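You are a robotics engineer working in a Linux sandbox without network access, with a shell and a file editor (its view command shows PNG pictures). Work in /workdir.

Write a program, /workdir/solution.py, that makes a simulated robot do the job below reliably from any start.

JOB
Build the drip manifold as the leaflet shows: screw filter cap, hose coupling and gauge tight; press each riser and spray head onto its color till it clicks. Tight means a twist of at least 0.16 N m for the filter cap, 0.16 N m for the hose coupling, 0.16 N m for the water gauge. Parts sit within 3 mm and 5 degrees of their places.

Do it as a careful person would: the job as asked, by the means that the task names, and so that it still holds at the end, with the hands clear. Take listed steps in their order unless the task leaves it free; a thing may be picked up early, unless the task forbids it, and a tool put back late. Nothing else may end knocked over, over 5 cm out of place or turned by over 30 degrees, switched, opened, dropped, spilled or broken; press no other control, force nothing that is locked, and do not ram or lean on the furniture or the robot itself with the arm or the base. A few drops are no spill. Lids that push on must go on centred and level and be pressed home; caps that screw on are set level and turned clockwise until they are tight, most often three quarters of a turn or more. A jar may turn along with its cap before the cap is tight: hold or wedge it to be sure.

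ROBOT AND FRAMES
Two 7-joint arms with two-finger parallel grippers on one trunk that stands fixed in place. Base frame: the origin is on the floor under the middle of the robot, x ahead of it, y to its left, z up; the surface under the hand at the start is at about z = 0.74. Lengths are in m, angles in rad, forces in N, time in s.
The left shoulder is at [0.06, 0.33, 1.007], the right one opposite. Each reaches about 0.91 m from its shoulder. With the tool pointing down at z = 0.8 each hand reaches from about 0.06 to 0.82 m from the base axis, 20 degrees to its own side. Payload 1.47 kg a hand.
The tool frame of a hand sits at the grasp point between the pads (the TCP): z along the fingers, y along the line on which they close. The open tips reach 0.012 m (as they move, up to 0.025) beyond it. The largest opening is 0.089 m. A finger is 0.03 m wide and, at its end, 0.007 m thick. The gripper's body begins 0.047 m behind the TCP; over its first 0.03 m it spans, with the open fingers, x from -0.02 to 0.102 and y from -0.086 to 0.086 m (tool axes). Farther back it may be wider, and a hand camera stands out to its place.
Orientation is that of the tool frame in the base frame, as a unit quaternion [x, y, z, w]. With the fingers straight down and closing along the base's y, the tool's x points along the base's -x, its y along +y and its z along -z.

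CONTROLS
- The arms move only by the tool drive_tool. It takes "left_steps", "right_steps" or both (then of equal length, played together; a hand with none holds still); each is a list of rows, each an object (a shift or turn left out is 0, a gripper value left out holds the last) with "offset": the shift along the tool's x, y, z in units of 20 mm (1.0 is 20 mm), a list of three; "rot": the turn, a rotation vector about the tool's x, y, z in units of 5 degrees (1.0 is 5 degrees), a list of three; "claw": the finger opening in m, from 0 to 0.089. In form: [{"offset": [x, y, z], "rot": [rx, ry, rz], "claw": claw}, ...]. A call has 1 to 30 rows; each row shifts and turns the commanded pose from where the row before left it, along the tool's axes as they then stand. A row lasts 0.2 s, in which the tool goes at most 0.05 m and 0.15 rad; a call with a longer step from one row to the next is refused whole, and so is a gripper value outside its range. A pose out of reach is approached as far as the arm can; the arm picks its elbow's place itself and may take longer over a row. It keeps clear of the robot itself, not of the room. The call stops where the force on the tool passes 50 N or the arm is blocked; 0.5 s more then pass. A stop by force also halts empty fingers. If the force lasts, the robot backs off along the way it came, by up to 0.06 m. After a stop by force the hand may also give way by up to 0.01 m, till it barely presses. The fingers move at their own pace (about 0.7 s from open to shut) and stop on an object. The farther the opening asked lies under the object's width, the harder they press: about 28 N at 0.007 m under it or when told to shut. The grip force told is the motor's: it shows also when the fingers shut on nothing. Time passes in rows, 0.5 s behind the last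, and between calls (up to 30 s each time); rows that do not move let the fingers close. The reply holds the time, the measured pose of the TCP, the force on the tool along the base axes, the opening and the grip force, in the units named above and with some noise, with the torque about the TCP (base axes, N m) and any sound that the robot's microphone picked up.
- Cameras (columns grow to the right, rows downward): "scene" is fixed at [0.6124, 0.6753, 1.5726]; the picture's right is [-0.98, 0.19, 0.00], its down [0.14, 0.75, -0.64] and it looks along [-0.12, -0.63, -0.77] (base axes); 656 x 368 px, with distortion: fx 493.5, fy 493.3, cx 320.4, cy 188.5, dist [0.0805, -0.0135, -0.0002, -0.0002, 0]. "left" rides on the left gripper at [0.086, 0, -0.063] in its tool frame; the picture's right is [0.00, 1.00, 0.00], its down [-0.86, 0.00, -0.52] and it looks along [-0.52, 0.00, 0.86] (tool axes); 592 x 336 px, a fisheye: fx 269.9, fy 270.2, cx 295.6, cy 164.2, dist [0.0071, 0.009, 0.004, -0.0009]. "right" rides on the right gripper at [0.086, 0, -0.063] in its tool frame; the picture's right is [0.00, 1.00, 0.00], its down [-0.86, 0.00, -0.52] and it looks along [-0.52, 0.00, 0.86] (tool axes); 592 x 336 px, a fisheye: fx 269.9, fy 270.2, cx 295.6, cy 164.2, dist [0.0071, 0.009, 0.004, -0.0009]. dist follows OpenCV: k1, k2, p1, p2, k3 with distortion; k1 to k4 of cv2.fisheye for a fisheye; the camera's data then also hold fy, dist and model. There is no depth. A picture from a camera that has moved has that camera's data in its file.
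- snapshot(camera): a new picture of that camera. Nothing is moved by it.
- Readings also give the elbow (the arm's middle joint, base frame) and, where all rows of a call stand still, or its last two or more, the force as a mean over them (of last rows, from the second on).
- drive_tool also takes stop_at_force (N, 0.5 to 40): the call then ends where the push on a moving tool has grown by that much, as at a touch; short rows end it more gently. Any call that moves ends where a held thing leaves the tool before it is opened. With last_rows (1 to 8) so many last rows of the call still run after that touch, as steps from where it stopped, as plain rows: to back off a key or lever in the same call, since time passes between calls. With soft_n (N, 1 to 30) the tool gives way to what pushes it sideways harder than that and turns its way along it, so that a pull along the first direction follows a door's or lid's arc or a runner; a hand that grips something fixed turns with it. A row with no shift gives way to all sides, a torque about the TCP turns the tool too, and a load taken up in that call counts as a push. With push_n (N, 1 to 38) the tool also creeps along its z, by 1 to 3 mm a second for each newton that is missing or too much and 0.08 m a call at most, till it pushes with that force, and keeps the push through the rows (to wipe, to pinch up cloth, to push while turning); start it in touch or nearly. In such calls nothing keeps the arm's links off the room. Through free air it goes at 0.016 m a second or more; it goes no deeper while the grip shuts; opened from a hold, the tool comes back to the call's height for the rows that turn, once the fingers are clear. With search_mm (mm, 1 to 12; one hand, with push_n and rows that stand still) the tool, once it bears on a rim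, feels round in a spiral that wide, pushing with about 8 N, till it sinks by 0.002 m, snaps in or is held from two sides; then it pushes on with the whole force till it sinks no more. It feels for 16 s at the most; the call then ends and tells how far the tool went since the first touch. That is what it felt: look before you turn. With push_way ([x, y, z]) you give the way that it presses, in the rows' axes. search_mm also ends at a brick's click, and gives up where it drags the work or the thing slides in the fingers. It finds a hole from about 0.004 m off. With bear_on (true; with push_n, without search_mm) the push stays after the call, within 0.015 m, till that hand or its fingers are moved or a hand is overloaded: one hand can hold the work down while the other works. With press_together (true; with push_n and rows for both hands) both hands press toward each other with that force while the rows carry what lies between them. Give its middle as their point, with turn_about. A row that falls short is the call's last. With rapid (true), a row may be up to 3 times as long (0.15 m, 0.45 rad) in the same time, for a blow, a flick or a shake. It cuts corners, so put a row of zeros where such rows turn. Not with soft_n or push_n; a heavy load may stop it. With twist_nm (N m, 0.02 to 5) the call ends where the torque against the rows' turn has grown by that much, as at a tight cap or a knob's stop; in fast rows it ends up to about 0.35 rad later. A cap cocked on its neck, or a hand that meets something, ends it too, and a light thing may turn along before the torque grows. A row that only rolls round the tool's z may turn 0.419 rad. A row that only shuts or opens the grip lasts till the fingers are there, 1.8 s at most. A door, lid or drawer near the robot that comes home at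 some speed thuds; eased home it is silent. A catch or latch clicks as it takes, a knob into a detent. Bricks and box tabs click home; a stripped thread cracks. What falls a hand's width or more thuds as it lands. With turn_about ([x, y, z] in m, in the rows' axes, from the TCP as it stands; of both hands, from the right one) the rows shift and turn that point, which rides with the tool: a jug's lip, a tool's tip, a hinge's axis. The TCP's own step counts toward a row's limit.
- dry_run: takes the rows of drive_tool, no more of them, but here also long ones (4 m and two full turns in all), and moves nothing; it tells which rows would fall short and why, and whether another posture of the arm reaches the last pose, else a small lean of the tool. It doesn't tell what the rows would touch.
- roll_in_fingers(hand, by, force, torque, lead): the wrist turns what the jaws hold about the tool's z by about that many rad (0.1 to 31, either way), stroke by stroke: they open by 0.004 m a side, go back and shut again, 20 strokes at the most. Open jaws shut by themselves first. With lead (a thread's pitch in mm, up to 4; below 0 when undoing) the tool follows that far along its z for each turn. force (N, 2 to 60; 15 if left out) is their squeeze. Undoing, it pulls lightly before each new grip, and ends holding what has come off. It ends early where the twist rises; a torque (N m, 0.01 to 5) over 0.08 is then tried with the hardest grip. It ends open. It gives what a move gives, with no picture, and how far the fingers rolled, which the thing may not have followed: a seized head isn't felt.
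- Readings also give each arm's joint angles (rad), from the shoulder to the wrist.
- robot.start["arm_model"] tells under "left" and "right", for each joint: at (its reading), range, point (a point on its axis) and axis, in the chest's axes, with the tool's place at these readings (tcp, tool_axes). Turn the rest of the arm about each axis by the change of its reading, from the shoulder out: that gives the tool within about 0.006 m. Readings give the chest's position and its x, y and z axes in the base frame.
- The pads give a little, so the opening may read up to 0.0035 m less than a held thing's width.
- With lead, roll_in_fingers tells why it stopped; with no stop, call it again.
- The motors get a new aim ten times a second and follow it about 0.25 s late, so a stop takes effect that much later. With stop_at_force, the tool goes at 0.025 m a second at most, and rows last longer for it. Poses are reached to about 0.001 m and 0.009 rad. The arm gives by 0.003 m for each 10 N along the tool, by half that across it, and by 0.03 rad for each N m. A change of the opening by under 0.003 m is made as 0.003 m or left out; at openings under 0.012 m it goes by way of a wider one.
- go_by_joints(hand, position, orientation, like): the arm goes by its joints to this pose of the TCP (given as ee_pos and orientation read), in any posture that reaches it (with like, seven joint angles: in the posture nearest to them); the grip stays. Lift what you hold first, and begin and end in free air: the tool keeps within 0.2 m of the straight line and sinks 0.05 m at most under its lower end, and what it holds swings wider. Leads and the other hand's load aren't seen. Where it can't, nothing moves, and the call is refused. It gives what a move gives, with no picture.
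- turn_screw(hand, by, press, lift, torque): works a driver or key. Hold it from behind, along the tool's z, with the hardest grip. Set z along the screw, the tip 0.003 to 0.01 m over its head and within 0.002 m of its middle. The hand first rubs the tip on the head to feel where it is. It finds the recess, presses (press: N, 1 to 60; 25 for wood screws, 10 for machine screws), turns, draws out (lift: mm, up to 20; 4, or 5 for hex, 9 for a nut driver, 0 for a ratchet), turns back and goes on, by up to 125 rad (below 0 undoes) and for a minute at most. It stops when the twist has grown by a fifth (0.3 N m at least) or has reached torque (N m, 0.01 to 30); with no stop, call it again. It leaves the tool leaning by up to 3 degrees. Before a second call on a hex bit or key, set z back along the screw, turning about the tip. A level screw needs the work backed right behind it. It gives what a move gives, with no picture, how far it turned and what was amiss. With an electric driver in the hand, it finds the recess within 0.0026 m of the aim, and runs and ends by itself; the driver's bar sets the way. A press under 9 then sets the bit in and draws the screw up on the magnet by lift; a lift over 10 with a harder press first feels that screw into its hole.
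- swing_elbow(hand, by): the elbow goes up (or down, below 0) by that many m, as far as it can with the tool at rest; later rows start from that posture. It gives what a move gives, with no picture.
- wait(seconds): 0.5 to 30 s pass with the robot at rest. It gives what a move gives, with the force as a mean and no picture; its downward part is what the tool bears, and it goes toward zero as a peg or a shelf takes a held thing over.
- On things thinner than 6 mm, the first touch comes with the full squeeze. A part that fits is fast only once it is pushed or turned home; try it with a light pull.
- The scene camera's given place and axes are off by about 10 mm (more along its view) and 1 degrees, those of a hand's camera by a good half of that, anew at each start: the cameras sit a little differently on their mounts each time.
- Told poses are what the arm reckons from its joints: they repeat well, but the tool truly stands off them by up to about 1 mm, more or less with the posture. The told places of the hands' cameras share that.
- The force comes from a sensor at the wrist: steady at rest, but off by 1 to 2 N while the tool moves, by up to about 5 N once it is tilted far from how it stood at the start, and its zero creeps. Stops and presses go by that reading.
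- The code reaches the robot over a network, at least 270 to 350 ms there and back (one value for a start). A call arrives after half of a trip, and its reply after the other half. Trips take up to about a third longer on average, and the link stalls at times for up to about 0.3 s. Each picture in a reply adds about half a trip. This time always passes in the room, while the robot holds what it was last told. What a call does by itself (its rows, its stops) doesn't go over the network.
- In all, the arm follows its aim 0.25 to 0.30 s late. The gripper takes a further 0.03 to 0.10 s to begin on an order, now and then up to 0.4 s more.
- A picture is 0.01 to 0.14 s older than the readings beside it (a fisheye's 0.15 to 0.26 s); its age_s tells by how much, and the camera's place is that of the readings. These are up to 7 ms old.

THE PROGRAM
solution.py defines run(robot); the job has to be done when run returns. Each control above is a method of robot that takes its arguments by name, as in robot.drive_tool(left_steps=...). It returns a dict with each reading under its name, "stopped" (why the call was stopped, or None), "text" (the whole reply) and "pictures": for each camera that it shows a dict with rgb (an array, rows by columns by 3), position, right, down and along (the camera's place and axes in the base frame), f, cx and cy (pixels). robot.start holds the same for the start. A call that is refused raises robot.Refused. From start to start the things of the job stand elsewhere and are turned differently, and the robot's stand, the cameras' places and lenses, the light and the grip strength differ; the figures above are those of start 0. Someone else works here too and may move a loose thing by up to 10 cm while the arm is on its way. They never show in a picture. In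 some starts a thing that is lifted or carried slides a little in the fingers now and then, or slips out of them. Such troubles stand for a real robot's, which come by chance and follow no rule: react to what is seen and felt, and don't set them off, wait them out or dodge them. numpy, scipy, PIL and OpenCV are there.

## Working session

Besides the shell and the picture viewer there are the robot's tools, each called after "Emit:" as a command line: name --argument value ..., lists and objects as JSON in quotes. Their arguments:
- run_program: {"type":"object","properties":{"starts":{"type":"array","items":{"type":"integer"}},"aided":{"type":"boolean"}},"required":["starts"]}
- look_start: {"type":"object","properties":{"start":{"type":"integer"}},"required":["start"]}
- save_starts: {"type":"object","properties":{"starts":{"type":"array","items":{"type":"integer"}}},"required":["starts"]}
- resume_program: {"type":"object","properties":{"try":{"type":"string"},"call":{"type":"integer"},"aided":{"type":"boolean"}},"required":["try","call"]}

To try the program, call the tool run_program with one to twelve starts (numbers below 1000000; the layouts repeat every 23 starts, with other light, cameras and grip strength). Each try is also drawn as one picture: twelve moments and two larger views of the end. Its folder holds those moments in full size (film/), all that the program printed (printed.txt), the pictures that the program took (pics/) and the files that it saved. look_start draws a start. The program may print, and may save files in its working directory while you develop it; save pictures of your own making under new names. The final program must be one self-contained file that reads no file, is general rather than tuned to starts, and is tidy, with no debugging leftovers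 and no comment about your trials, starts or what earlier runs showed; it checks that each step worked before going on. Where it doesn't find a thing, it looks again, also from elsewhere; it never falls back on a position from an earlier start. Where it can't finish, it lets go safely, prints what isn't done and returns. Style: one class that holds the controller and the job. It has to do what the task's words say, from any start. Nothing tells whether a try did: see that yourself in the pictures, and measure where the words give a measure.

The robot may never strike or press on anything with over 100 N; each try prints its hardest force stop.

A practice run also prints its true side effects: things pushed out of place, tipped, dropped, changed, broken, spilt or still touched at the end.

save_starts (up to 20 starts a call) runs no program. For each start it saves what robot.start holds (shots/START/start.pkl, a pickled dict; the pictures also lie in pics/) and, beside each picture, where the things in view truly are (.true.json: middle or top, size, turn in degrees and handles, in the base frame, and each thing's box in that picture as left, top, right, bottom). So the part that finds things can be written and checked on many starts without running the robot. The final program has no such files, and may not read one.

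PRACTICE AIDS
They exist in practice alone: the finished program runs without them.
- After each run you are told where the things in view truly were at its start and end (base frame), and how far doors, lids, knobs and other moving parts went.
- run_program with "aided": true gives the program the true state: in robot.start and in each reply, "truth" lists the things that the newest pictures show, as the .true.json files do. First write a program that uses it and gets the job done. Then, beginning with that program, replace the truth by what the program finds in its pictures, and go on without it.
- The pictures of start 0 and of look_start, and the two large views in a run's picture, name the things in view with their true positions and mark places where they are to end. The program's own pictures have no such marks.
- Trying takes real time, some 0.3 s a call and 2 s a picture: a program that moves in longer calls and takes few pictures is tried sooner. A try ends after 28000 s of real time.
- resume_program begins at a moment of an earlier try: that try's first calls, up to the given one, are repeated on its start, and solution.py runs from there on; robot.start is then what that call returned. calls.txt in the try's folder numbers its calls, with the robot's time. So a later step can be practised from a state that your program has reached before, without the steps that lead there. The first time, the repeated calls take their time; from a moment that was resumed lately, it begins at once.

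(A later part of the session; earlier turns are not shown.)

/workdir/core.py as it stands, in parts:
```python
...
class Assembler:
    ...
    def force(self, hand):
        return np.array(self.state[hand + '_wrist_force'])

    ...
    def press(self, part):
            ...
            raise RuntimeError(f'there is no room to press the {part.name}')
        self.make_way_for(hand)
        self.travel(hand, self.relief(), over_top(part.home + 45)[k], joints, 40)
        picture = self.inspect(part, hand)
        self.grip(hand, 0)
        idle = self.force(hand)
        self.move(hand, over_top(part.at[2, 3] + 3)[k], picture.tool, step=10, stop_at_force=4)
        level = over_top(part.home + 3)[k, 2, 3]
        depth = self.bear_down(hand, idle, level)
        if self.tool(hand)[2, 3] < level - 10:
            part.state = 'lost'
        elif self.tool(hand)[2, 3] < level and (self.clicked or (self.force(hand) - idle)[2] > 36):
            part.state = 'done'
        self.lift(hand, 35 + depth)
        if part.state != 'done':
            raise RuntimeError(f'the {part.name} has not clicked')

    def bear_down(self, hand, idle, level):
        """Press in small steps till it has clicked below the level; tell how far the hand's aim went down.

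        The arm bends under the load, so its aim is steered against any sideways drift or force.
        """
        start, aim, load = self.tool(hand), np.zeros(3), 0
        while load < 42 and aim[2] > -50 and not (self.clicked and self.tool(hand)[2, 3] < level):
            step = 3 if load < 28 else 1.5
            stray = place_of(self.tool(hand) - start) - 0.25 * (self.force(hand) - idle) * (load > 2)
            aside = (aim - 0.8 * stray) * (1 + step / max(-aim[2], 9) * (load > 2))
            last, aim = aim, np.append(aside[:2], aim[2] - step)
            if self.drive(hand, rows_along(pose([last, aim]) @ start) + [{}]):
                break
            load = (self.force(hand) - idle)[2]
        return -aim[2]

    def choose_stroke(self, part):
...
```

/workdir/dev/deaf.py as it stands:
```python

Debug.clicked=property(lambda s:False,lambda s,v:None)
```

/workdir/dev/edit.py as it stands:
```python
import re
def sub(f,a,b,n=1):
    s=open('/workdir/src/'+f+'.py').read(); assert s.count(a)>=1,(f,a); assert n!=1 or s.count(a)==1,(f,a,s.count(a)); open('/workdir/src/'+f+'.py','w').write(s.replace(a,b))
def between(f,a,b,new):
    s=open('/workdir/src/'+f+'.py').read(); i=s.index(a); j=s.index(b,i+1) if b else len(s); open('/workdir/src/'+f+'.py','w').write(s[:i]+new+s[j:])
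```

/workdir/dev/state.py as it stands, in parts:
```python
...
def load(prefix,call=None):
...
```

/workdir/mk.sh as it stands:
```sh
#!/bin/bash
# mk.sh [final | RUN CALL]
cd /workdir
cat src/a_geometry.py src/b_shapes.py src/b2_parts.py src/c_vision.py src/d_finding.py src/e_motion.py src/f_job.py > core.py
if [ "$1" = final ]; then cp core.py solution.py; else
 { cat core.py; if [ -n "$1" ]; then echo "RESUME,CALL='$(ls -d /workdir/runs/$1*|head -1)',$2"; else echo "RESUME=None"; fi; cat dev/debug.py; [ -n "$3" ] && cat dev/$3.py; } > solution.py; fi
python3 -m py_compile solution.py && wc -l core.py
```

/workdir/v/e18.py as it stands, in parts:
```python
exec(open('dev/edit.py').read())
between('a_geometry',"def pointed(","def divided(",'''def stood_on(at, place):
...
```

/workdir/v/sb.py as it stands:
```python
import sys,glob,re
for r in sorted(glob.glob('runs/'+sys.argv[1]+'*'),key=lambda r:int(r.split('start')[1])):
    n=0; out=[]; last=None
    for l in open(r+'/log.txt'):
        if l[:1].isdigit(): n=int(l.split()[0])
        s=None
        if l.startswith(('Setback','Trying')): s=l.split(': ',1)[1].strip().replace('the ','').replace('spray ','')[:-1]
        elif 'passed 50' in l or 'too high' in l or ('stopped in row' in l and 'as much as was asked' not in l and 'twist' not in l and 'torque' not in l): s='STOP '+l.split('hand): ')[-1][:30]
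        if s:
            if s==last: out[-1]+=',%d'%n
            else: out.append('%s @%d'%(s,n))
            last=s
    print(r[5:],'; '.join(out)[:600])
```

Emit:
run_program --starts '[207,202,203,11]' --aided true

```text
start 207: the program ran to its end; ended at 1616 s after 1011 calls; force stops 0; side effects: none; picture: runs/050_start207/film.png
truly, at the start (base frame, m): drip manifold middle [0.683, -0.013, 0.78], turned -135.0 degrees; filter screen middle [0.607, 0.037, 0.763], turned 178.0 degrees; filter cap middle [0.767, 0.223, 0.754], turned -107.0 degrees; hose coupling middle [0.682, 0.242, 0.753], turned 143.0 degrees; water gauge middle [0.503, 0.082, 0.759], turned 14.0 degrees; red riser middle [0.509, -0.045, 0.748], turned -133.0 degrees; red spray head middle [0.367, -0.039, 0.748], turned 33.0 degrees; yellow riser middle [0.498, -0.231, 0.787], turned -141.0 degrees; yellow spray head middle [0.591, 0.138, 0.748], turned -113.0 degrees; green riser middle [0.396, -0.105, 0.795], turned -141.0 degrees; green spray head middle [0.327, -0.08, 0.748], turned 26.0 degrees; blue riser middle [0.464, -0.189, 0.802], turned -141.0 degrees; blue spray head middle [0.543, -0.319, 0.748], turned -50.0 degrees; riser block middle [0.447, -0.168, 0.749], turned -141.0 degrees; gauge block middle [0.654, 0.152, 0.748], turned -135.0 degrees; manifold leaflet middle [0.787, -0.13, 0.873], turned -135.0 degrees
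truly, at the end (base frame, m): drip manifold middle [0.685, -0.01, 0.78], turned -135.0 degrees; filter cap middle [0.745, 0.05, 0.824], turned -101.0 degrees; hose coupling middle [0.79, 0.096, 0.822], turned 130.0 degrees; water gauge middle [0.695, 0.0, 0.813], turned -26.0 degrees; red riser middle [0.657, -0.039, 0.823], turned 160.0 degrees; red spray head middle [0.367, -0.039, 0.748], turned 33.0 degrees; yellow riser middle [0.498, -0.231, 0.787], turned -141.0 degrees; yellow spray head middle [0.591, 0.138, 0.748], turned -113.0 degrees; green riser middle [0.396, -0.105, 0.795], turned -141.0 degrees; green spray head middle [0.327, -0.08, 0.748], turned 26.0 degrees; blue riser middle [0.464, -0.189, 0.802], turned -141.0 degrees; blue spray head middle [0.543, -0.319, 0.748], turned -50.0 degrees
Not done: red riser, yellow riser, green riser, blue riser, red spray head, yellow spray head, green spray head, blue spray head.
END t 1616.0 cpu 38 rss 147

start 202: the program ran to its end; ended at 1220 s after 742 calls; force stops 0; side effects: none; picture: runs/050_start202/film.png
truly, at the start (base frame, m): drip manifold middle [0.682, 0.065, 0.78], turned -90.0 degrees; filter screen middle [0.567, 0.005, 0.763], turned -109.0 degrees; filter cap middle [0.701, 0.375, 0.754], turned 79.0 degrees; hose coupling middle [0.649, 0.284, 0.753], turned -120.0 degrees; water gauge middle [0.538, 0.247, 0.759], turned -13.0 degrees; red riser middle [0.56, -0.259, 0.748], turned -134.0 degrees; red spray head middle [0.482, -0.132, 0.748], turned -92.0 degrees; yellow riser middle [0.706, -0.189, 0.787], turned -94.0 degrees; yellow spray head middle [0.482, 0.282, 0.748], turned 158.0 degrees; green riser middle [0.545, -0.179, 0.795], turned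 -94.0 degrees; green spray head middle [0.513, -0.029, 0.748], turned 96.0 degrees; blue riser middle [0.653, -0.185, 0.802], turned -94.0 degrees; blue spray head middle [0.55, 0.08, 0.748], turned -57.0 degrees; riser block middle [0.626, -0.184, 0.749], turned -94.0 degrees; gauge block middle [0.555, 0.17, 0.748], turned -90.0 degrees
truly, at the end (base frame, m): drip manifold middle [0.682, 0.068, 0.78], turned -89.0 degrees; filter cap middle [0.681, 0.153, 0.824], turned 65.0 degrees; hose coupling middle [0.68, 0.218, 0.822], turned 117.0 degrees; water gauge middle [0.682, 0.083, 0.813], turned -68.0 degrees; red riser middle [0.682, 0.028, 0.823], turned 152.0 degrees; red spray head middle [0.482, -0.132, 0.748], turned -92.0 degrees; yellow riser middle [0.706, -0.189, 0.787], turned -94.0 degrees; yellow spray head middle [0.482, 0.282, 0.748], turned 158.0 degrees; green riser middle [0.545, -0.179, 0.795], turned -94.0 degrees; green spray head middle [0.513, -0.029, 0.748], turned 96.0 degrees; blue riser middle [0.653, -0.185, 0.802], turned -94.0 degrees; blue spray head middle [0.55, 0.08, 0.748], turned -57.0 degrees
Not done: red riser, yellow riser, green riser, blue riser, red spray head, yellow spray head, green spray head, blue spray head.
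END t 1219.7 cpu 32 rss 147

start 203: the program ran to its end; ended at 1168 s after 638 calls; force stops 0; side effects: none; picture: runs/050_start203/film.png
truly, at the start (base frame, m): drip manifold middle [0.661, -0.112, 0.78], turned -92.0 degrees; filter screen middle [0.605, 0.133, 0.763], turned -26.0 degrees; filter cap middle [0.616, 0.277, 0.754], turned 28.0 degrees; hose coupling middle [0.494, 0.059, 0.753], turned 99.0 degrees; water gauge middle [0.51, 0.278, 0.759], turned 87.0 degrees; red riser middle [0.551, -0.159, 0.748], turned -147.0 degrees; red spray head middle [0.578, 0.08, 0.748], turned 40.0 degrees; yellow riser middle [0.684, -0.348, 0.787], turned -84.0 degrees; yellow spray head middle [0.657, 0.142, 0.748], turned 0.0 degrees; green riser middle [0.523, -0.366, 0.795], turned -84.0 degrees; green spray head middle [0.593, -0.43, 0.748], turned 48.0 degrees; blue riser middle [0.63, -0.354, 0.802], turned -84.0 degrees; blue spray head middle [0.49, -0.177, 0.748], turned -126.0 degrees; gauge block middle [0.555, 0.02, 0.748], turned -90.0 degrees; thumb nut middle [0.54, 0.363, 0.747], turned -90.0 degrees; riser block middle [0.603, -0.357, 0.749], turned -84.0 degrees
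truly, at the end (base frame, m): drip manifold middle [0.664, -0.111, 0.78], turned -91.0 degrees; filter cap middle [0.665, -0.026, 0.824], turned -69.0 degrees; water gauge middle [0.664, -0.096, 0.813], turned 158.0 degrees; red riser middle [0.663, -0.151, 0.823], turned 166.0 degrees; red spray head middle [0.663, -0.151, 0.858], turned 179.0 degrees; yellow riser middle [0.663, -0.188, 0.831], turned -83.0 degrees; yellow spray head middle [0.663, -0.188, 0.873], turned 179.0 degrees; green riser middle [0.662, -0.225, 0.838], turned -56.0 degrees; green spray head middle [0.662, -0.225, 0.888], turned 179.0 degrees; blue riser middle [0.661, -0.262, 0.846], turned -43.0 degrees; blue spray head middle [0.661, -0.262, 0.903], turned -106.0 degrees
The manifold is built.
END t 1168.0 cpu 36 rss 147

start 11: the program ran to its end; ended at 1746 s after 1097 calls; force stops 0; side effects: none; picture: runs/050_start11/film.png
truly, at the start (base frame, m): drip manifold middle [0.67, -0.012, 0.78], turned -135.0 degrees; filter screen middle [0.841, 0.364, 0.763], turned -162.0 degrees; filter cap middle [0.606, 0.093, 0.754], turned 108.0 degrees; hose coupling middle [0.792, 0.216, 0.753], turned -142.0 degrees; water gauge middle [0.454, -0.045, 0.759], turned -117.0 degrees; red riser middle [0.59, -0.338, 0.748], turned -63.0 degrees; red spray head middle [0.567, -0.294, 0.748], turned -21.0 degrees; yellow riser middle [0.465, -0.199, 0.787], turned -123.0 degrees; yellow spray head middle [0.509, 0.03, 0.748], turned -125.0 degrees; green riser middle [0.329, -0.11, 0.795], turned -123.0 degrees; green spray head middle [0.469, -0.114, 0.748], turned 169.0 degrees; blue riser middle [0.419, -0.169, 0.802], turned -123.0 degrees; blue spray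 head middle [0.736, 0.174, 0.748], turned -170.0 degrees; riser block middle [0.397, -0.155, 0.749], turned -123.0 degrees; gauge block middle [0.654, 0.152, 0.748], turned -135.0 degrees; manifold leaflet middle [0.781, -0.137, 0.873], turned -134.0 degrees
truly, at the end (base frame, m): drip manifold middle [0.677, -0.013, 0.78], turned -135.0 degrees; filter cap middle [0.737, 0.047, 0.824], turned 131.0 degrees; hose coupling middle [0.783, 0.093, 0.822], turned 129.0 degrees; water gauge middle [0.688, -0.003, 0.813], turned -106.0 degrees; red riser middle [0.649, -0.042, 0.823], turned 122.0 degrees; red spray head middle [0.649, -0.042, 0.858], turned 103.0 degrees; yellow riser middle [0.623, -0.068, 0.831], turned -108.0 degrees; yellow spray head middle [0.509, 0.03, 0.748], turned -125.0 degrees; green riser middle [0.597, -0.094, 0.838], turned -137.0 degrees; green spray head middle [0.469, -0.114, 0.748], turned 169.0 degrees; blue riser middle [0.571, -0.12, 0.846], turned -107.0 degrees; blue spray head middle [0.736, 0.174, 0.748], turned -170.0 degrees
Not done: red spray head, yellow spray head, green spray head, blue spray head.
END t 1745.7 cpu 40 rss 146
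```

```bash
cd /workdir; for s in 207 202; do echo "#### $s"; awk '/== red riser set/{n++} n==1' runs/050_start$s/log.txt | cut -c1-130 | head -34; done; echo '#### 11';  awk '/== red spray head set/{n++} n==1' runs/050_start11/log.txt | cut -c1-150 | head -34
```

```text
#### 207
== red riser set call 510 t 939.8 cpu 33
512 r 20  t 945.3 [653.6 -41.2 184.9] F [ 0.4 -0.8 -0.6] T [0.12 0.04 0.  ] w 18.4 q [ 0.41  0.72  0.07  1.13 -0.05  1.29  2.31] 
513 r 1  t 946.6 [653.5 -41.2 184.6] F [ 0.4 -0.6 -0.7] T [0.09 0.05 0.  ] w 39.6 q 2.313 
514 snapshot right TRUE man [682. -12.] -135.0 TRUE part [654. -41.  84.] 158.0 0
      refit 0.60 [-0.07  0.86  0.   -0.12] at [682.09 -13.04] -134.76
515 r 1  t 948.6 [653.5 -41.2 184.6] F [ 0.3 -0.6 -0.6] T [0.09 0.03 0.  ] w 0.0 q 2.313 
516 r 6 {'stop_at_force': 4} t 951.3 [653.3 -41.  143.6] F [ 0.5 -0.7 -1. ] T [0.12 0.07 0.  ] w 0.0 q 2.313 
517 r 2  t 952.5 [653.3 -40.8 141.2] F [ 0.2 -0.9 -0.5] T [0.13 0.03 0.  ] w 0.0 q 2.313 
518 r 2  t 953.8 [653.8 -40.6 141. ] F [-0.1 -1.2  2.7] T [0.16 0.02 0.  ] w 0.0 q 2.313 
519 r 2  t 955.1 [654.  -40.7 140.9] F [ 0.1 -1.2  5.9] T [0.17 0.05 0.  ] w 0.0 q 2.313 
520 r 2  t 956.4 [654.3 -40.6 140.8] F [-0.1 -1.6  8.9] T [0.21 0.07 0.01] w 0.0 q 2.313 
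521 r 2  t 957.6 [653.3 -41.2 140.7] F [ 0.2 -0.9 12.3] T [0.19 0.03 0.01] w 0.0 q 2.313 
522 r 2  t 958.9 [653.3 -41.4 140.6] F [ 0.2 -0.8 15.6] T [0.16 0.03 0.01] w 0.0 q 2.313 
523 r 2  t 960.2 [653.4 -41.2 140.6] F [ 0.1 -0.8 18.9] T [0.15 0.06 0.01] w 0.0 q 2.313 
524 r 2  t 961.4 [653.1 -40.8 139.7] F [-0.5 -1.2 21.1] T [0.15 0.13 0.02] w 0.0 q 2.313 ['heard: snap']
525 r 2  t 962.7 [652.9 -41.1 139.7] F [-0.4 -0.7 24.6] T [0.12 0.12 0.  ] w 0.0 q 2.313 
526 r 2  t 964.0 [652.8 -41.2 139.6] F [-0.8 -0.1 27.7] T [ 0.09  0.14 -0.02] w 0.0 q 2.311 
527 r 2  t 965.2 [652.8 -41.2 139.6] F [-1.4 -0.4 28.7] T [ 0.09  0.14 -0.02] w 0.0 q 2.311 
528 r 2  t 966.5 [652.9 -41.1 139.6] F [-2.7 -1.  31.6] T [ 0.06  0.2  -0.01] w 0.0 q 2.311 
529 r 2  t 967.8 [652.9 -41.  139.6] F [-2.3 -1.8 32.5] T [ 0.07  0.18 -0.02] w 0.0 q 2.313 
530 r 2  t 969.1 [652.8 -41.1 139.6] F [-2.7 -1.2 34.4] T [ 0.04  0.16 -0.02] w 0.0 q 2.313 
531 r 2  t 970.3 [652.8 -41.1 139.6] F [-1.9 -0.4 35.1] T [ 0.1   0.14 -0.03] w 0.0 q 2.311 
532 r 2  t 971.6 [652.8 -41.1 139.6] F [-2.9 -1.  37.5] T [ 0.08  0.2  -0.03] w 0.0 q 2.311 
533 r 2  t 972.9 [652.8 -41.1 139.6] F [-2.3 -1.6 38.8] T [ 0.07  0.16 -0.01] w 0.0 q 2.313 
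534 r 2  t 974.6 [652.9 -41.2 140. ] F [-1.3 -0.7  2.3] T [0.08 0.1  0.  ] w 0.0 q 2.309 ['stopped in row 2 (right hand): the arm 
535 r 5  t 976.5 [653.  -41.2 215.9] F [ 0.2 -0.6 -0.8] T [0.09 0.01 0.01] w 0.0 q 2.306 
Setback: the red riser has not clicked.
#### 202
== red riser set call 269 t 557.7 cpu 26
271 r 17  t 562.7 [677.7  24.7 186.3] F [0.3 0.  0. ] T [ 0.    0.05 -0.01] w 18.4 q [ 0.7   0.73 -0.21  1.21 -0.01  0.98  2.13] 
272 r 1  t 564.2 [677.8  25.  186.5] F [ 0.3 -0.2 -0.2] T [0.03 0.04 0.  ] w 39.6 q 2.126 
273 snapshot right TRUE man [679.  65.] -89.0 TRUE part [679.  25.  84.] 152.0 0
      refit 0.63 [ 0.2  -0.19  0.    0.05] at [677.76  64.76] -89.33
274 r 1  t 566.3 [677.8  25.  186.6] F [ 0.3 -0.5 -0.2] T [0.08 0.04 0.01] w 0.0 q 2.126 
275 r 6 {'stop_at_force': 4} t 569.1 [677.9  25.  145.1] F [ 0.5 -0.1 -0.2] T [0.02 0.07 0.  ] w 0.0 q 2.133 
276 r 2  t 570.4 [678.2  25.1 142.6] F [ 0.2 -0.1  0.2] T [0.02 0.06 0.  ] w 0.0 q 2.143 
277 r 2  t 571.7 [678.7  25.4 142. ] F [ 0.3 -0.5  2.8] T [0.05 0.07 0.01] w 0.0 q 2.143 
278 r 2  t 573.0 [678.1  24.9 142. ] F [ 0.7 -0.3  5.5] T [0.08 0.04 0.01] w 0.0 q 2.145 
279 r 2  t 574.4 [678.4  25.3 140.6] F [ 0.4 -0.6  7.9] T [0.03 0.06 0.  ] w 0.0 q 2.147 ['heard: snap']
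280 r 2  t 575.7 [678.3  25.2 140.5] F [ 0.8 -0.2 10.1] T [0.05 0.03 0.  ] w 0.0 q 2.147 
281 r 2  t 577.0 [678.1  25.2 140.5] F [ 1.5 -0.5 12.9] T [ 0.05 -0.02  0.  ] w 0.0 q 2.149 
282 r 2  t 578.3 [678.2  25.1 140.4] F [ 0.2 -0.7 16.5] T [0.06 0.06 0.  ] w 0.0 q 2.149 
283 r 2  t 579.6 [678.   25.2 140.4] F [ 0.5 -1.3 19.5] T [0.05 0.01 0.01] w 0.0 q 2.15 
284 r 2  t 581.0 [678.   25.  140.3] F [ 0.  -1.  21.8] T [0.08 0.03 0.  ] w 0.0 q 2.15 
285 r 2  t 582.3 [677.9  25.  140.3] F [ 0.  -0.8 24.6] T [ 0.05  0.03 -0.01] w 0.0 q 2.15 
286 r 2  t 583.6 [677.9  25.  140.2] F [-1.5 -1.7 27.9] T [ 0.04  0.04 -0.02] w 0.0 q 2.152 
287 r 2  t 584.9 [677.8  25.  140.1] F [-0.6 -1.1 29.7] T [ 0.04  0.01 -0.02] w 0.0 q 2.152 
288 r 2  t 586.2 [677.7  25.  140.1] F [ 0.7 -0.6 29.9] T [ 0.08 -0.04 -0.01] w 0.0 q 2.152 
289 r 2  t 587.6 [677.7  25.  140.1] F [-0.7 -1.2 32.2] T [ 0.04 -0.02 -0.02] w 0.0 q 2.154 
290 r 2  t 588.9 [677.7  25.  140. ] F [-1.3 -1.6 33.4] T [ 0.03  0.01 -0.02] w 0.0 q 2.154 
291 r 2  t 590.7 [678.3  25.5 140.5] F [ 0.1 -0.7  2.6] T [0.05 0.03 0.01] w 0.0 q 2.155 ['stopped in row 2 (right hand): the arm 
292 r 5  t 592.6 [678.4  25.1 215.2] F [ 0.4  0.1 -0.3] T [ 0.    0.06 -0.01] w 0.0 q 2.136 
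Setback: the red riser has not clicked.
#### 11
== red spray head set call 628 t 1113.3 cpu 34
630 l 25  t 1119.8 [645.9 -38.9 198. ] F [-0.1  0.3  1.1] T [-0.06  0.    0.04] w 22.4 q [ 0.6   0.95 -0.1   0.71  0.08  1.49  0.54] 
631 l 1  t 1121.1 [645.9 -39.  197.3] F [0.1 0.5 0.7] T [-0.09  0.02  0.03] w 39.5 q 0.539 
632 snapshot left TRUE man [674. -11.] -135.0 TRUE part [645. -39. 118.] 103.0 0
      refit 0.61 [ 0.49  0.61 -0.   -0.03] at [674.23 -11.29] -135.30
633 l 1  t 1123.0 [645.9 -39.  197.3] F [0.2 0.5 0.7] T [-0.1   0.03  0.04] w 0.0 q 0.539 
634 l 6 {'stop_at_force': 4} t 1125.8 [644.9 -39.  155.2] F [0.2 0.1 0.6] T [-0.03  0.02  0.03] w 0.0 q 0.527 
635 l 2  t 1127.0 [645.2 -39.1 152.6] F [-0.2  0.3  1.6] T [-0.04 -0.02  0.03] w 0.0 q 0.527 
636 l 2  t 1128.3 [644.9 -39.  152.5] F [ 0.7 -0.1  4.4] T [-0.05 -0.07  0.02] w 0.0 q 0.527 
637 l 2  t 1129.5 [645.3 -39.2 152.4] F [-2.   1.6  8.3] T [-0.03  0.03  0.03] w 0.0 q 0.527 
638 l 2  t 1130.8 [645.  -39.1 152.4] F [-0.6  1.3 10.9] T [-0.04  0.02  0.02] w 0.0 q 0.527 
639 l 2  t 1132.0 [645.  -39.1 152.4] F [-1.5  2.  14.2] T [-0.02  0.06  0.02] w 0.0 q 0.527 
640 l 2  t 1133.3 [644.8 -38.9 152.3] F [-0.5  0.8 17.2] T [-0.05  0.07  0.03] w 0.0 q 0.525 
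641 l 2  t 1134.5 [644.7 -38.9 152.3] F [-0.5  0.9 20.3] T [-0.03  0.07  0.03] w 0.0 q 0.525 
642 l 2  t 1135.8 [644.8 -38.9 152.2] F [-2.   1.9 24. ] T [-0.01  0.11  0.02] w 0.0 q 0.525 
643 l 2  t 1137.0 [644.7 -38.9 152.2] F [-1.3  1.6 27.2] T [0.   0.12 0.03] w 0.0 q 0.525 
644 l 2  t 1138.2 [644.5 -38.9 152.4] F [-0.9  1.8 29.6] T [0.02 0.15 0.03] w 0.0 q 0.525 
645 l 2  t 1139.5 [644.5 -38.8 152.4] F [-1.3  1.1 30.6] T [0.01 0.16 0.04] w 0.0 q 0.524 
646 l 2  t 1140.8 [644.6 -38.8 152.4] F [-2.4  1.8 33.1] T [0.02 0.2  0.03] w 0.0 q 0.524 
647 l 2  t 1142.0 [644.4 -38.7 152.3] F [-1.3  1.3 33.9] T [0.01 0.16 0.03] w 0.0 q 0.524 
648 l 2  t 1143.3 [644.4 -38.8 152.3] F [-1.9  1.8 36.3] T [0.01 0.18 0.03] w 0.0 q 0.524 
649 l 2  t 1144.5 [644.3 -38.7 152.3] F [-0.6  1.2 37.2] T [0.01 0.15 0.03] w 0.0 q 0.524 
650 l 2  t 1145.8 [644.5 -38.8 152.3] F [-3.2  2.5 39.9] T [0.05 0.23 0.03] w 0.0 q 0.524 
651 l 2  t 1147.0 [644.4 -38.8 152.3] F [-2.3  2.3 40.8] T [0.03 0.21 0.03] w 0.0 q 0.524 
652 l 2  t 1148.8 [644.8 -38.7 153.1] F [-0.2  0.2  2.1] T [-0.02  0.02  0.03] w 0.0 q 0.524 ['stopped in row 2 (left hand): the arm was blocked; the 
653 l 5  t 1150.6 [645.2 -38.7 228.5] F [0.  0.4 0.2] T [-0.06  0.01  0.04] w 0.0 q 0.532 
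Setback: the red spray head has not clicked.
```

```bash
cd /workdir && cat > /tmp/e.py <<'EOF'
exec(open('dev/edit.py').read())
sub('f_job','''        depth = self.bear_down(hand, idle, level)
''','''        depth, load = self.bear_down(hand, idle, level)
''')
sub('f_job','''(self.clicked or (self.force(hand) - idle)[2] > 36):''','''(self.clicked or load > 30):''')
sub('f_job','''        """Press in small steps till it has clicked below the level; tell how far the hand's aim went down.
''','''        """Press in small steps till it has clicked below the level; tell how deep the aim went, and the peak load.
''')
sub('f_job','''            load = (self.force(hand) - idle)[2]
        return -aim[2]
''','''            load = max(load, (self.force(hand) - idle)[2])
        return -aim[2], load
''')
EOF
python3 /tmp/e.py; ./mk.sh "" "" deaf; awk 'length>120' core.py | wc -l; grep -h "stopped in row" runs/050_start202/log.txt | head -1 | cut -c100-400; for s in 207 202 203 11; do awk '/ set call/{if(m)printf "%.0f ",m; m=0} / w 0.0 /{if(match($0,/F \[[^]]*\]/)){n=split(substr($0,RSTART+3,RLENGTH-4),a," "); if(a[n]+0>m)m=a[n]+0}} END{print m}' runs/050_start$s/log.txt; done
```

```text
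1862 core.py
0
44.0 q [ 0.71  0.83 -0.64  1.35  0.51  1.12 -1.39] ['stopped in row 15 (left hand): the torque grew by the amount asked; the commanded pose is now the measured one']
39 38 39 38 39 38 39 39 40 40 38 39 40 39 40 41 38 39 38 37.8
33 36 35 36 35 34 35 36 36 35 33 35 36 34 35 36 35 34 37 33.8
44 44 44 42 42 42 44 42.4
43 44 43 42 41 44 41 40 40 42 39 38 40 39 40 40 39 40 38 38 38 41 40 40 40.1
```

Emit:
run_program --starts '[207,202,11,205]' --aided true

```text
start 207: the program ran to its end; ended at 1422 s after 806 calls; force stops 0; side effects: none; picture: runs/051_start207/film.png
truly, at the start (base frame, m): drip manifold middle [0.683, -0.013, 0.78], turned -135.0 degrees; filter screen middle [0.607, 0.037, 0.763], turned 178.0 degrees; filter cap middle [0.767, 0.223, 0.754], turned -107.0 degrees; hose coupling middle [0.682, 0.242, 0.753], turned 143.0 degrees; water gauge middle [0.503, 0.082, 0.759], turned 14.0 degrees; red riser middle [0.509, -0.045, 0.748], turned -133.0 degrees; red spray head middle [0.367, -0.039, 0.748], turned 33.0 degrees; yellow riser middle [0.498, -0.231, 0.787], turned -141.0 degrees; yellow spray head middle [0.591, 0.138, 0.748], turned -113.0 degrees; green riser middle [0.396, -0.105, 0.795], turned -141.0 degrees; green spray head middle [0.327, -0.08, 0.748], turned 26.0 degrees; blue riser middle [0.464, -0.189, 0.802], turned -141.0 degrees; blue spray head middle [0.543, -0.319, 0.748], turned -50.0 degrees; riser block middle [0.447, -0.168, 0.749], turned -141.0 degrees; gauge block middle [0.654, 0.152, 0.748], turned -135.0 degrees; manifold leaflet middle [0.787, -0.13, 0.873], turned -135.0 degrees
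truly, at the end (base frame, m): drip manifold middle [0.683, -0.015, 0.78], turned -135.0 degrees; filter cap middle [0.743, 0.045, 0.824], turned -101.0 degrees; hose coupling middle [0.789, 0.091, 0.822], turned 117.0 degrees; water gauge middle [0.694, -0.005, 0.813], turned 79.0 degrees; red riser middle [0.655, -0.044, 0.823], turned 152.0 degrees; red spray head middle [0.655, -0.044, 0.858], turned 105.0 degrees; yellow riser middle [0.629, -0.07, 0.831], turned -111.0 degrees; yellow spray head middle [0.629, -0.07, 0.873], turned 135.0 degrees; green riser middle [0.603, -0.096, 0.838], turned 170.0 degrees; green spray head middle [0.603, -0.096, 0.888], turned 135.0 degrees; blue riser middle [0.577, -0.122, 0.846], turned -140.0 degrees; blue spray head middle [0.577, -0.122, 0.903], turned 135.0 degrees
The manifold is built.
END t 1422.1 cpu 47 rss 145

start 202: the program ran to its end; ended at 1087 s after 624 calls; force stops 0; side effects: none; picture: runs/051_start202/film.png
truly, at the start (base frame, m): drip manifold middle [0.682, 0.065, 0.78], turned -90.0 degrees; filter screen middle [0.567, 0.005, 0.763], turned -109.0 degrees; filter cap middle [0.701, 0.375, 0.754], turned 79.0 degrees; hose coupling middle [0.649, 0.284, 0.753], turned -120.0 degrees; water gauge middle [0.538, 0.247, 0.759], turned -13.0 degrees; red riser middle [0.56, -0.259, 0.748], turned -134.0 degrees; red spray head middle [0.482, -0.132, 0.748], turned -92.0 degrees; yellow riser middle [0.706, -0.189, 0.787], turned -94.0 degrees; yellow spray head middle [0.482, 0.282, 0.748], turned 158.0 degrees; green riser middle [0.545, -0.179, 0.795], turned -94.0 degrees; green spray head middle [0.513, -0.029, 0.748], turned 96.0 degrees; blue riser middle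 [0.653, -0.185, 0.802], turned -94.0 degrees; blue spray head middle [0.55, 0.08, 0.748], turned -57.0 degrees; riser block middle [0.626, -0.184, 0.749], turned -94.0 degrees; gauge block middle [0.555, 0.17, 0.748], turned -90.0 degrees
truly, at the end (base frame, m): drip manifold middle [0.681, 0.066, 0.78], turned -90.0 degrees; filter cap middle [0.681, 0.151, 0.824], turned 51.0 degrees; hose coupling middle [0.68, 0.216, 0.822], turned 114.0 degrees; water gauge middle [0.681, 0.081, 0.813], turned -69.0 degrees; red riser middle [0.681, 0.026, 0.823], turned 150.0 degrees; red spray head middle [0.681, 0.026, 0.858], turned 180.0 degrees; yellow riser middle [0.681, -0.011, 0.831], turned -77.0 degrees; yellow spray head middle [0.681, -0.011, 0.873], turned -165.0 degrees; green riser middle [0.681, -0.048, 0.838], turned -142.0 degrees; green spray head middle [0.681, -0.048, 0.888], turned -165.0 degrees; blue riser middle [0.681, -0.085, 0.846], turned -52.0 degrees; blue spray head middle [0.681, -0.085, 0.903], turned -164.0 degrees
The manifold is built.
END t 1086.7 cpu 40 rss 148

start 11: the program ran to its end; ended at 1325 s after 743 calls; force stops 0; side effects: none; picture: runs/051_start11/film.png
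truly, at the start (base frame, m): drip manifold middle [0.67, -0.012, 0.78], turned -135.0 degrees; filter screen middle [0.841, 0.364, 0.763], turned -162.0 degrees; filter cap middle [0.606, 0.093, 0.754], turned 108.0 degrees; hose coupling middle [0.792, 0.216, 0.753], turned -142.0 degrees; water gauge middle [0.454, -0.045, 0.759], turned -117.0 degrees; red riser middle [0.59, -0.338, 0.748], turned -63.0 degrees; red spray head middle [0.567, -0.294, 0.748], turned -21.0 degrees; yellow riser middle [0.465, -0.199, 0.787], turned -123.0 degrees; yellow spray head middle [0.509, 0.03, 0.748], turned -125.0 degrees; green riser middle [0.329, -0.11, 0.795], turned -123.0 degrees; green spray head middle [0.469, -0.114, 0.748], turned 169.0 degrees; blue riser middle [0.419, -0.169, 0.802], turned -123.0 degrees; blue spray head middle [0.736, 0.174, 0.748], turned -170.0 degrees; riser block middle [0.397, -0.155, 0.749], turned -123.0 degrees; gauge block middle [0.654, 0.152, 0.748], turned -135.0 degrees; manifold leaflet middle [0.781, -0.137, 0.873], turned -134.0 degrees
truly, at the end (base frame, m): drip manifold middle [0.671, -0.011, 0.78], turned -135.0 degrees; filter cap middle [0.731, 0.049, 0.824], turned 148.0 degrees; hose coupling middle [0.777, 0.095, 0.822], turned 114.0 degrees; water gauge middle [0.682, -0.001, 0.813], turned -150.0 degrees; red riser middle [0.643, -0.04, 0.823], turned 121.0 degrees; red spray head middle [0.643, -0.04, 0.858], turned 106.0 degrees; yellow riser middle [0.617, -0.066, 0.831], turned -60.0 degrees; yellow spray head middle [0.617, -0.066, 0.873], turned 121.0 degrees; green riser middle [0.591, -0.092, 0.838], turned -32.0 degrees; green spray head middle [0.591, -0.092, 0.888], turned 120.0 degrees;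 blue riser middle [0.565, -0.118, 0.846], turned -77.0 degrees; blue spray head middle [0.565, -0.118, 0.903], turned -180.0 degrees
The manifold is built.
END t 1325.2 cpu 43 rss 147

start 205: the program ran to its end; ended at 1183 s after 685 calls; force stops 0; side effects: none; picture: runs/051_start205/film.png
truly, at the start (base frame, m): drip manifold middle [0.587, 0.116, 0.78], turned -91.0 degrees; filter screen middle [0.513, 0.513, 0.763], turned 141.0 degrees; filter cap middle [0.713, 0.397, 0.754], turned 93.0 degrees; hose coupling middle [0.383, 0.248, 0.753], turned -82.0 degrees; water gauge middle [0.449, 0.407, 0.759], turned 160.0 degrees; red riser middle [0.452, -0.023, 0.748], turned -165.0 degrees; red spray head middle [0.453, -0.208, 0.748], turned -65.0 degrees; yellow riser middle [0.595, -0.15, 0.787], turned -92.0 degrees; yellow spray head middle [0.385, 0.187, 0.748], turned 63.0 degrees; green riser middle [0.433, -0.144, 0.795], turned -92.0 degrees; green spray head middle [0.438, 0.16, 0.748], turned -58.0 degrees; blue riser middle [0.541, -0.148, 0.802], turned -92.0 degrees; blue spray head middle [0.379, 0.118, 0.748], turned -76.0 degrees; riser block middle [0.514, -0.147, 0.749], turned -92.0 degrees; gauge block middle [0.455, 0.22, 0.748], turned -90.0 degrees; manifold leaflet middle [0.752, 0.1, 0.873], turned -90.0 degrees
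truly, at the end (base frame, m): drip manifold middle [0.587, 0.118, 0.78], turned -90.0 degrees; filter cap middle [0.587, 0.203, 0.824], turned 60.0 degrees; hose coupling middle [0.587, 0.268, 0.822], turned 84.0 degrees; water gauge middle [0.587, 0.133, 0.813], turned 133.0 degrees; red riser middle [0.587, 0.078, 0.823], turned 152.0 degrees; red spray head middle [0.587, 0.078, 0.858], turned 150.0 degrees; yellow riser middle [0.587, 0.041, 0.831], turned -77.0 degrees; yellow spray head middle [0.587, 0.041, 0.873], turned -164.0 degrees; green riser middle [0.587, 0.004, 0.838], turned -136.0 degrees; green spray head middle [0.587, 0.004, 0.888], turned -179.0 degrees; blue riser middle [0.587, -0.033, 0.846], turned -106.0 degrees; blue spray head middle [0.587, -0.033, 0.903], turned -90.0 degrees; thumb nut middle [0.44, 0.563, 0.747], turned -90.0 degrees; end cap middle [0.42, 0.65, 0.747], turned -90.0 degrees; thumb nut middle [0.51, 0.583, 0.747], turned -90.0 degrees; chain sprocket middle [0.498, 0.665, 0.749], turned -90.0 degrees
The manifold is built.
END t 1182.4 cpu 44 rss 148
```

```bash
cd /workdir; ./py v/sb.py 051; for s in 207 202 11 205; do echo "$s snaps heard: $(grep -c 'heard: snap' runs/051_start$s/log.txt)"; grep -o "heard: [a-z ,]*" runs/051_start$s/log.txt | sort | uniq -c; done; ./mk.sh final; cp solution.py v/final_v2.py; md5sum solution.py
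```

```text
051_start11 STOP the arm was blocked; the comma @479,526,594,740
051_start202 STOP the arm was blocked (hand on s @289; STOP the arm was blocked; the comma @334,378; STOP the arm was blocked (hand on s @472,523,571,620
051_start205 water gauge does not go onto its port @236; STOP the arm was blocked; the comma @348,530
051_start207 STOP the arm was blocked (hand on s @661
207 snaps heard: 8
      8 heard: snap
202 snaps heard: 8
      8 heard: snap
11 snaps heard: 8
      8 heard: snap
205 snaps heard: 8
      8 heard: snap
1862 core.py
67f0853c9b6c74156ea4562834429952  solution.py
```

```bash
cd /workdir && awk '/== water gauge/{p=1} /== red riser/{p=0} p' runs/051_start205/log.txt | cut -c1-175 | head -110
```

```text
== water gauge loose call 186 t 374.2 cpu 27
   pick left width 42 11 slant 0 direct True clutter True z [ 0. -0. -1.] [ 0.14 -0.05 -0.34  2.48 -0.03  0.71 -1.66]
188 l 10  t 377.8 [447.8 408.2 105.4] F [ 0.   0.5 -0.5] T [-0.07  0.    0.  ] w 39.2 q [ 0.1  -0.05 -0.3   2.48 -0.02  0.71 -1.67] 
189 l 1  t 379.1 [447.9 408.1 105.5] F [ 0.   0.6 -0.7] T [-0.1  -0.01 -0.01] w 53.2 q -1.667 
190 snapshot left TRUE man [587. 117.] -90.0 TRUE part [449. 407.  19.] 160.0 0
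      confirm 0.72 [448.63 408.    18.95] moved [ 0.41 -0.18  0.  ] axis [0. 0. 1.] 1.0
191 l 6 {'stop_at_force': 5} t 382.5 [448.9 408.6  64.1] F [ 0.1  0.7 -0.3] T [-0.13  0.01  0.01] w 53.2 q -1.709 
192 snapshot left TRUE man [587. 117.] -90.0 TRUE part [449. 407.  19.] 160.0 0
      confirm 0.64 [448.78 409.29  18.95] moved [0.14 1.3  0.  ] axis [0. 0. 1.] 1.0
193 l 4 {'stop_at_force': 5} t 385.3 [449.4 409.2  39.7] F [ 0.3  0.3 -0.5] T [-0.05  0.03  0.  ] w 53.2 q -1.751 
194 l 1  t 387.1 [449.3 409.2  39.7] F [ 0.3  0.2 -0.5] T [-0.04  0.03  0.  ] w 41.6 q -1.751 
195 snapshot left TRUE man [587. 117.] -90.0 TRUE part [450. 407.  19.] 160.0 0
196 l 3  t 389.1 [449.4 409.5  69.4] F [ 0.   0.2 -1.4] T [-0.03 -0.01  0.  ] w 41.6 q -1.709 
== water gauge held call 196 t 389.1 cpu 28
198 l 21  t 394.8 [588.2 131.5 128.2] F [ 0.2  0.5 -1.2] T [-0.1   0.03  0.01] w 41.6 q [ 0.43  0.41 -0.08  1.8   0.04  0.93 -1.24] 
199 snapshot left TRUE man [587. 117.] -90.0 TRUE part [588. 130. 107.] 154.0 0
      hold [0.42 0.32 0.18 0.19] [ 0.   -0.14  0.  ] -0.0  true-old [ 2.3  -0.24  0.1 ] tilt 0 0
      refit 0.63 [-0.12 -0.26  0.01  0.17] at [587.18 117.72] -90.13
200 l 4 {'stop_at_force': 4} t 397.2 [587.8 132.3 108.9] F [ 0.   0.4 -0.9] T [-0.06 -0.01  0.  ] w 41.6 q -1.246 
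201 snapshot left TRUE man [587. 117.] -90.0 TRUE part [588. 130.  88.] 154.0 0
      hold [0.57 0.16 0.19 0.18 0.57 0.57] [-0.78 -0.02 -0.44] -2.1 SLID true-old [ 2.53 -0.73 -0.07] tilt 0 0
      refit 0.72 [ 0.29 -0.05  0.    0.02] at [587.13 117.44] -90.11
202 l 2 {'stop_at_force': 4} t 399.3 [587.9 132.2 106.9] F [ 0.   0.  -1.2] T [-0.02  0.   -0.01] w 41.6 q -1.286 
203 l 6 {'push_n': 3.8} t 401.4 [588.4 132.2 103.2] F [1.2 0.2 2.4] T [-0.08 -0.07  0.  ] w 41.6 q -1.286 
      foot [ 0.17  1.41 -0.13] tilt 0.6
204 snapshot left TRUE man [587. 117.] -90.0 TRUE part [588. 129.  83.] 154.0 2
      refit 0.68 [-0.15 -0.09  0.01 -0.03] at [587.04 117.58] -90.14
205 l 3  t 403.4 [587.3 132.5 121. ] F [ 0.2  0.6 -1.5] T [-0.1   0.04 -0.01] w 41.6 q -1.283 
206 snapshot left TRUE man [587. 117.] -90.0 TRUE part [587. 130. 101.] 154.0 2
      hold [0.45 0.21 0.2  0.19] [ 0.   -0.08  0.  ] 0.0  true-old [ 2.86 -0.32 -0.37] tilt 0 2
      refit 0.71 [-0.    0.    0.    0.03] at [587.14 117.44] -90.08
207 l 3 {'stop_at_force': 4} t 405.6 [589.5 131.8 107.4] F [ 0.   0.3 -1. ] T [-0.06  0.    0.01] w 41.6 q -1.278 
208 l 6 {'push_n': 4.0} t 407.7 [589.8 131.7 103.5] F [1.  0.4 2.8] T [-0.09 -0.05  0.  ] w 41.6 q -1.279 
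      foot [0.45 2.89 0.17] tilt 0.5
209 snapshot left TRUE man [587. 117.] -90.0 TRUE part [590. 129.  83.] 154.0 2
      refit 0.67 [-0.2  -0.09  0.   -0.08] at [587.04 117.64] -90.16
210 l 3  t 409.8 [588.9 132.5 120.9] F [-0.1  0.7 -1.6] T [-0.12 -0.01  0.  ] w 41.6 q -1.276 
211 snapshot left TRUE man [587. 117.] -90.0 TRUE part [589. 130. 101.] 154.0 2
      hold [0.45 0.22 0.17 0.18] [0.  0.1 0. ] 0.0  true-old [ 2.56 -0.55  0.11] tilt 0 2
      refit 0.71 [ 0.09 -0.    0.01  0.02] at [587.14 117.35] -90.06
212 l 3 {'stop_at_force': 4} t 412.2 [585.6 131.8 107.2] F [-0.1  0.6 -1.5] T [-0.1  -0.01  0.  ] w 41.6 q -1.272 
213 l 6 {'push_n': 3.5} t 414.3 [585.8 132.  103.5] F [-0.2  0.5  2.4] T [-0.15  0.06  0.01] w 41.6 q -1.276 
      foot [ 0.12 -1.15  0.16] tilt 0.6
214 snapshot left TRUE man [587. 117.] -90.0 TRUE part [586. 129.  83.] 154.0 2
      refit 0.68 [ 0.11 -0.09  0.01  0.04] at [587.04 117.23] -90.02
215 l 2  t 416.2 [585.6 132.8 121.5] F [-0.1  0.1 -1.3] T [-0.03  0.    0.  ] w 41.6 q -1.271 
216 snapshot left TRUE man [587. 117.] -90.0 TRUE part [586. 130. 101.] 154.0 2
      hold [0.44 0.23 0.2  0.18] [ 0.   -0.32  0.  ] 0.0  true-old [ 3.21 -0.64  0.12] tilt 0 2
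      refit 0.71 [-0.21  0.16  0.   -0.02] at [587.3  117.55] -90.08
217 l 3 {'stop_at_force': 4} t 418.4 [587.8 132.4 106.6] F [ 0.   0.3 -1.2] T [-0.06  0.01  0.  ] w 41.6 q -1.279 
218 l 6 {'push_n': 3.8} t 420.5 [588.4 132.9 103.2] F [-1.2  0.6  4.1] T [-0.14  0.03  0.  ] w 41.6 q -1.285 
      foot [-0.41  1.33 -0.14] tilt 0.5
219 snapshot left TRUE man [587. 117.] -90.0 TRUE part [588. 130.  83.] 154.0 2
      refit 0.67 [-0.05 -0.13  0.   -0.1 ] at [587.17 117.61] -90.17
220 l 3  t 422.6 [587.8 133.2 120.5] F [ 0.   0.4 -1.4] T [-0.07  0.    0.01] w 41.6 q -1.276 
221 snapshot left TRUE man [587. 117.] -90.0 TRUE part [587. 130. 100.] 154.0 2
      hold [0.47 0.23 0.18 0.2 ] [0.   0.24 0.  ] 0.0  true-old [3.51 0.68 0.36] tilt 0 2
      refit 0.71 [0.09 0.06 0.   0.02] at [587.36 117.47] -90.05
222 l 3 {'stop_at_force': 4} t 424.8 [587.2 130.1 107.7] F [ 0.   0.7 -1.2] T [-0.1  0.   0. ] w 41.6 q -1.267 
223 l 6 {'push_n': 3.8} t 427.0 [587.3 130.3 103.3] F [-0.9  0.6  3.9] T [-0.15  0.05  0.  ] w 41.6 q -1.271 
      foot [ 1.83 -0.22 -0.04] tilt 0.1
224 snapshot left TRUE man [587. 117.] -90.0 TRUE part [587. 128.  83.] 154.0 2
      refit 0.69 [ 0.17 -0.02  0.01 -0.05] at [587.33 117.3 ] -90.10
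225 l 3  t 429.0 [586.4 131.2 120.6] F [ 0.2  0.6 -1.6] T [-0.1   0.03  0.  ] w 41.6 q -1.264 
226 snapshot left TRUE man [587. 117.] -90.0 TRUE part [586. 128. 100.] 154.0 2
      hold [0.48 0.17 0.18 0.19] [ 0.   -0.15  0.  ] 0.0  true-old [ 3.36 -0.24  0.15] tilt 0 2
      refit 0.71 [-0.01 -0.3   0.   -0.02] at [587.06 117.48] -90.08
227 l 3 {'stop_at_force': 4} t 431.2 [586.7 133.4 107.9] F [ 0.   0.5 -1.5] T [-0.08  0.01  0.  ] w 41.6 q -1.276 
228 l 6 {'push_n': 3.5} t 433.4 [587.8 134.7 101.5] F [0.  2.2 2.7] T [-0.06  0.    0.  ] w 41.6 q -1.276 
      foot [-2.51  0.99 -1.85] tilt 0.3
229 snapshot left TRUE man [587. 117.] -90.0 TRUE part [588. 132.  81.] 154.0 2
      refit 0.67 [ 0.16  0.19  0.01 -0.07] at [587.25 117.32] -90.14
230 l 3  t 435.5 [586.4 133.4 121.7] F [ 0.1  0.6 -1.5] T [-0.11  0.03 -0.02] w 41.6 q -1.271 
231 snapshot left TRUE man [587. 117.] -90.0 TRUE part [586. 131. 101.] 154.0 2
      hold [0.45 0.2  0.18 0.18] [0.   0.24 0.  ] 0.0  true-old [ 2.87  0.24 -0.14] tilt 0 2
      refit 0.72 [-0.06  0.08  0.    0.05] at [587.14 117.54] -90.03
232 l 3 {'stop_at_force': 4} t 437.9 [588.5 130.8 108. ] F [ 0.3  0.7 -1.3] T [-0.1   0.04 -0.02] w 41.6 q -1.267 
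233 l 6 {'push_n': 3.7} t 440.0 [588.6 130.9 103.6] F [0.6 1.1 2.5] T [-0.07 -0.01  0.01] w 41.6 q -1.265 
      foot [1.35 1.59 0.25] tilt 0.5
234 snapshot left TRUE man [587. 117.] -90.0 TRUE part [589. 128.  83.] 154.0 2
      refit 0.66 [-0.08  0.08  0.   -0.15] at [587.22 117.61] -90.18
235 l 2  t 442.1 [588.1 130.7 121. ] F [ 0.3  0.6 -1.2] T [-0.11  0.05 -0.01] w 41.6 q -1.26 
236 l 3  t 443.6 [588.7 131.  140.7] F [ 0.3  0.3 -1.4] T [-0.05  0.04 -0.01] w 41.6 q -1.257 
Setback: the water gauge does not go onto its port.
== water gauge held call 236 t 443.6 cpu 29
   place [484.    52.    18.95] [0. 0. 1.] z [-0.02 -0.04 -1.  ]
238 l 9  t 449.2 [483.   51.5 101.4] F [ 0.   0.5 -1.2] T [-0.08  0.    0.  ] w 41.6 q [ 0.45  0.28  0.13  2.07  0.01  0.78 -1.53] 
239 l 3  t 450.7 [483.2  51.9  51.4] F [-0.2  0.5 -1. ] T [-0.09 -0.02  0.  ] w 41.6 q -1.522 
240 l 8 {'stop_at_force': 3} t 452.9 [484.3  51.3  39.4] F [ 0.1  0.5 -0.5] T [-0.1   0.01  0.  ] w 41.6 q -1.518 ["stopped in row 6 (left hand): the force on the tool changed
241 l 1  t 454.2 [484.3  51.3  39.4] F [ 0.2  0.7 -0.4] T [-0.12  0.03  0.  ] w 47.5 q -1.518 
242 l 5  t 456.1 [484.2  51.5  99.8] F [ 0.2  0.8 -0.8] T [-0.13  0.02  0.  ] w 47.5 q -1.524 
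== water gauge loose call 242 t 456.1 cpu 32
   pick left width 42 11 slant 0 direct True clutter True z [-0. -0. -1.] [ 0.45  0.28  0.14  2.06 -0.05  0.8  -1.48]
243 l 2  t 457.6 [484.4  51.7 105.6] F [ 0.2  0.4 -0.7] T [-0.06  0.04  0.  ] w 47.5 q -1.482 
244 l 1  t 458.9 [484.4  51.7 105.3] F [ 0.4  0.3 -0.6] T [-0.04  0.07 -0.01] w 53.7 q -1.482 
245 snapshot left TRUE man [587. 117.] -90.0 TRUE part [482.  49.  19.] 125.0 0
      confirm 0.58 [482.11  49.26  18.95] moved [-1.89 -2.74  0.  ] axis [0. 0. 1.] 1.0
246 l 6 {'stop_at_force': 5} t 462.4 [482.6  49.9  63.8] F [ 0.1  0.6 -0.5] T [-0.09  0.01  0.  ] w 53.7 q -1.461 
247 snapshot left TRUE man [587. 117.] -90.0 TRUE part [482.  49.  19.] 125.0 0
      confirm 0.67 [482.69  49.98  18.95] moved [0.58 0.72 0.  ] axis [0. 0. 1.] 1.0
248 l 4 {'stop_at_force': 5} t 465.1 [482.8  49.9  39.4] F [ 0.   0.5 -0.5] T [-0.07  0.   -0.01] w 53.7 q -1.443 
249 l 1  t 466.9 [482.8  49.8  39.8] F [ 0.   0.5 -0.5] T [-0.08  0.   -0.01] w 41.6 q -1.443 
250 snapshot left TRUE man [587. 117.] -90.0 TRUE part [482.  49.  19.] 125.0 0
251 l 3  t 468.9 [483.2  49.5  70.2] F [-0.4  0.4 -1.3] T [-0.07 -0.06 -0.02] w 41.6 q -1.452 
== water gauge held call 251 t 468.9 cpu 33
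253 l 10  t 472.4 [587.1 132.6 128.2] F [-0.1  0.4 -1.4] T [-0.06 -0.01  0.  ] w 41.6 q [ 0.28  0.41  0.08  1.8  -0.04  0.93 -1.7 ] 
254 snapshot left TRUE man [587. 117.] -90.0 TRUE part [586. 132. 107.] 125.0 0
      hold [0.32 0.2  0.13 0.16] [0.   0.13 0.  ] -0.0  true-old [1.55 0.31 0.42] tilt 0 0
      refit 0.64 [ 0.27 -0.07  0.01  0.22] at [587.07 117.26] -89.81
255 l 4 {'stop_at_force': 4} t 474.8 [586.8 131.6 108.2] F [ 0.1  0.5 -1.2] T [-0.09  0.02  0.01] w 41.6 q -1.696 
```

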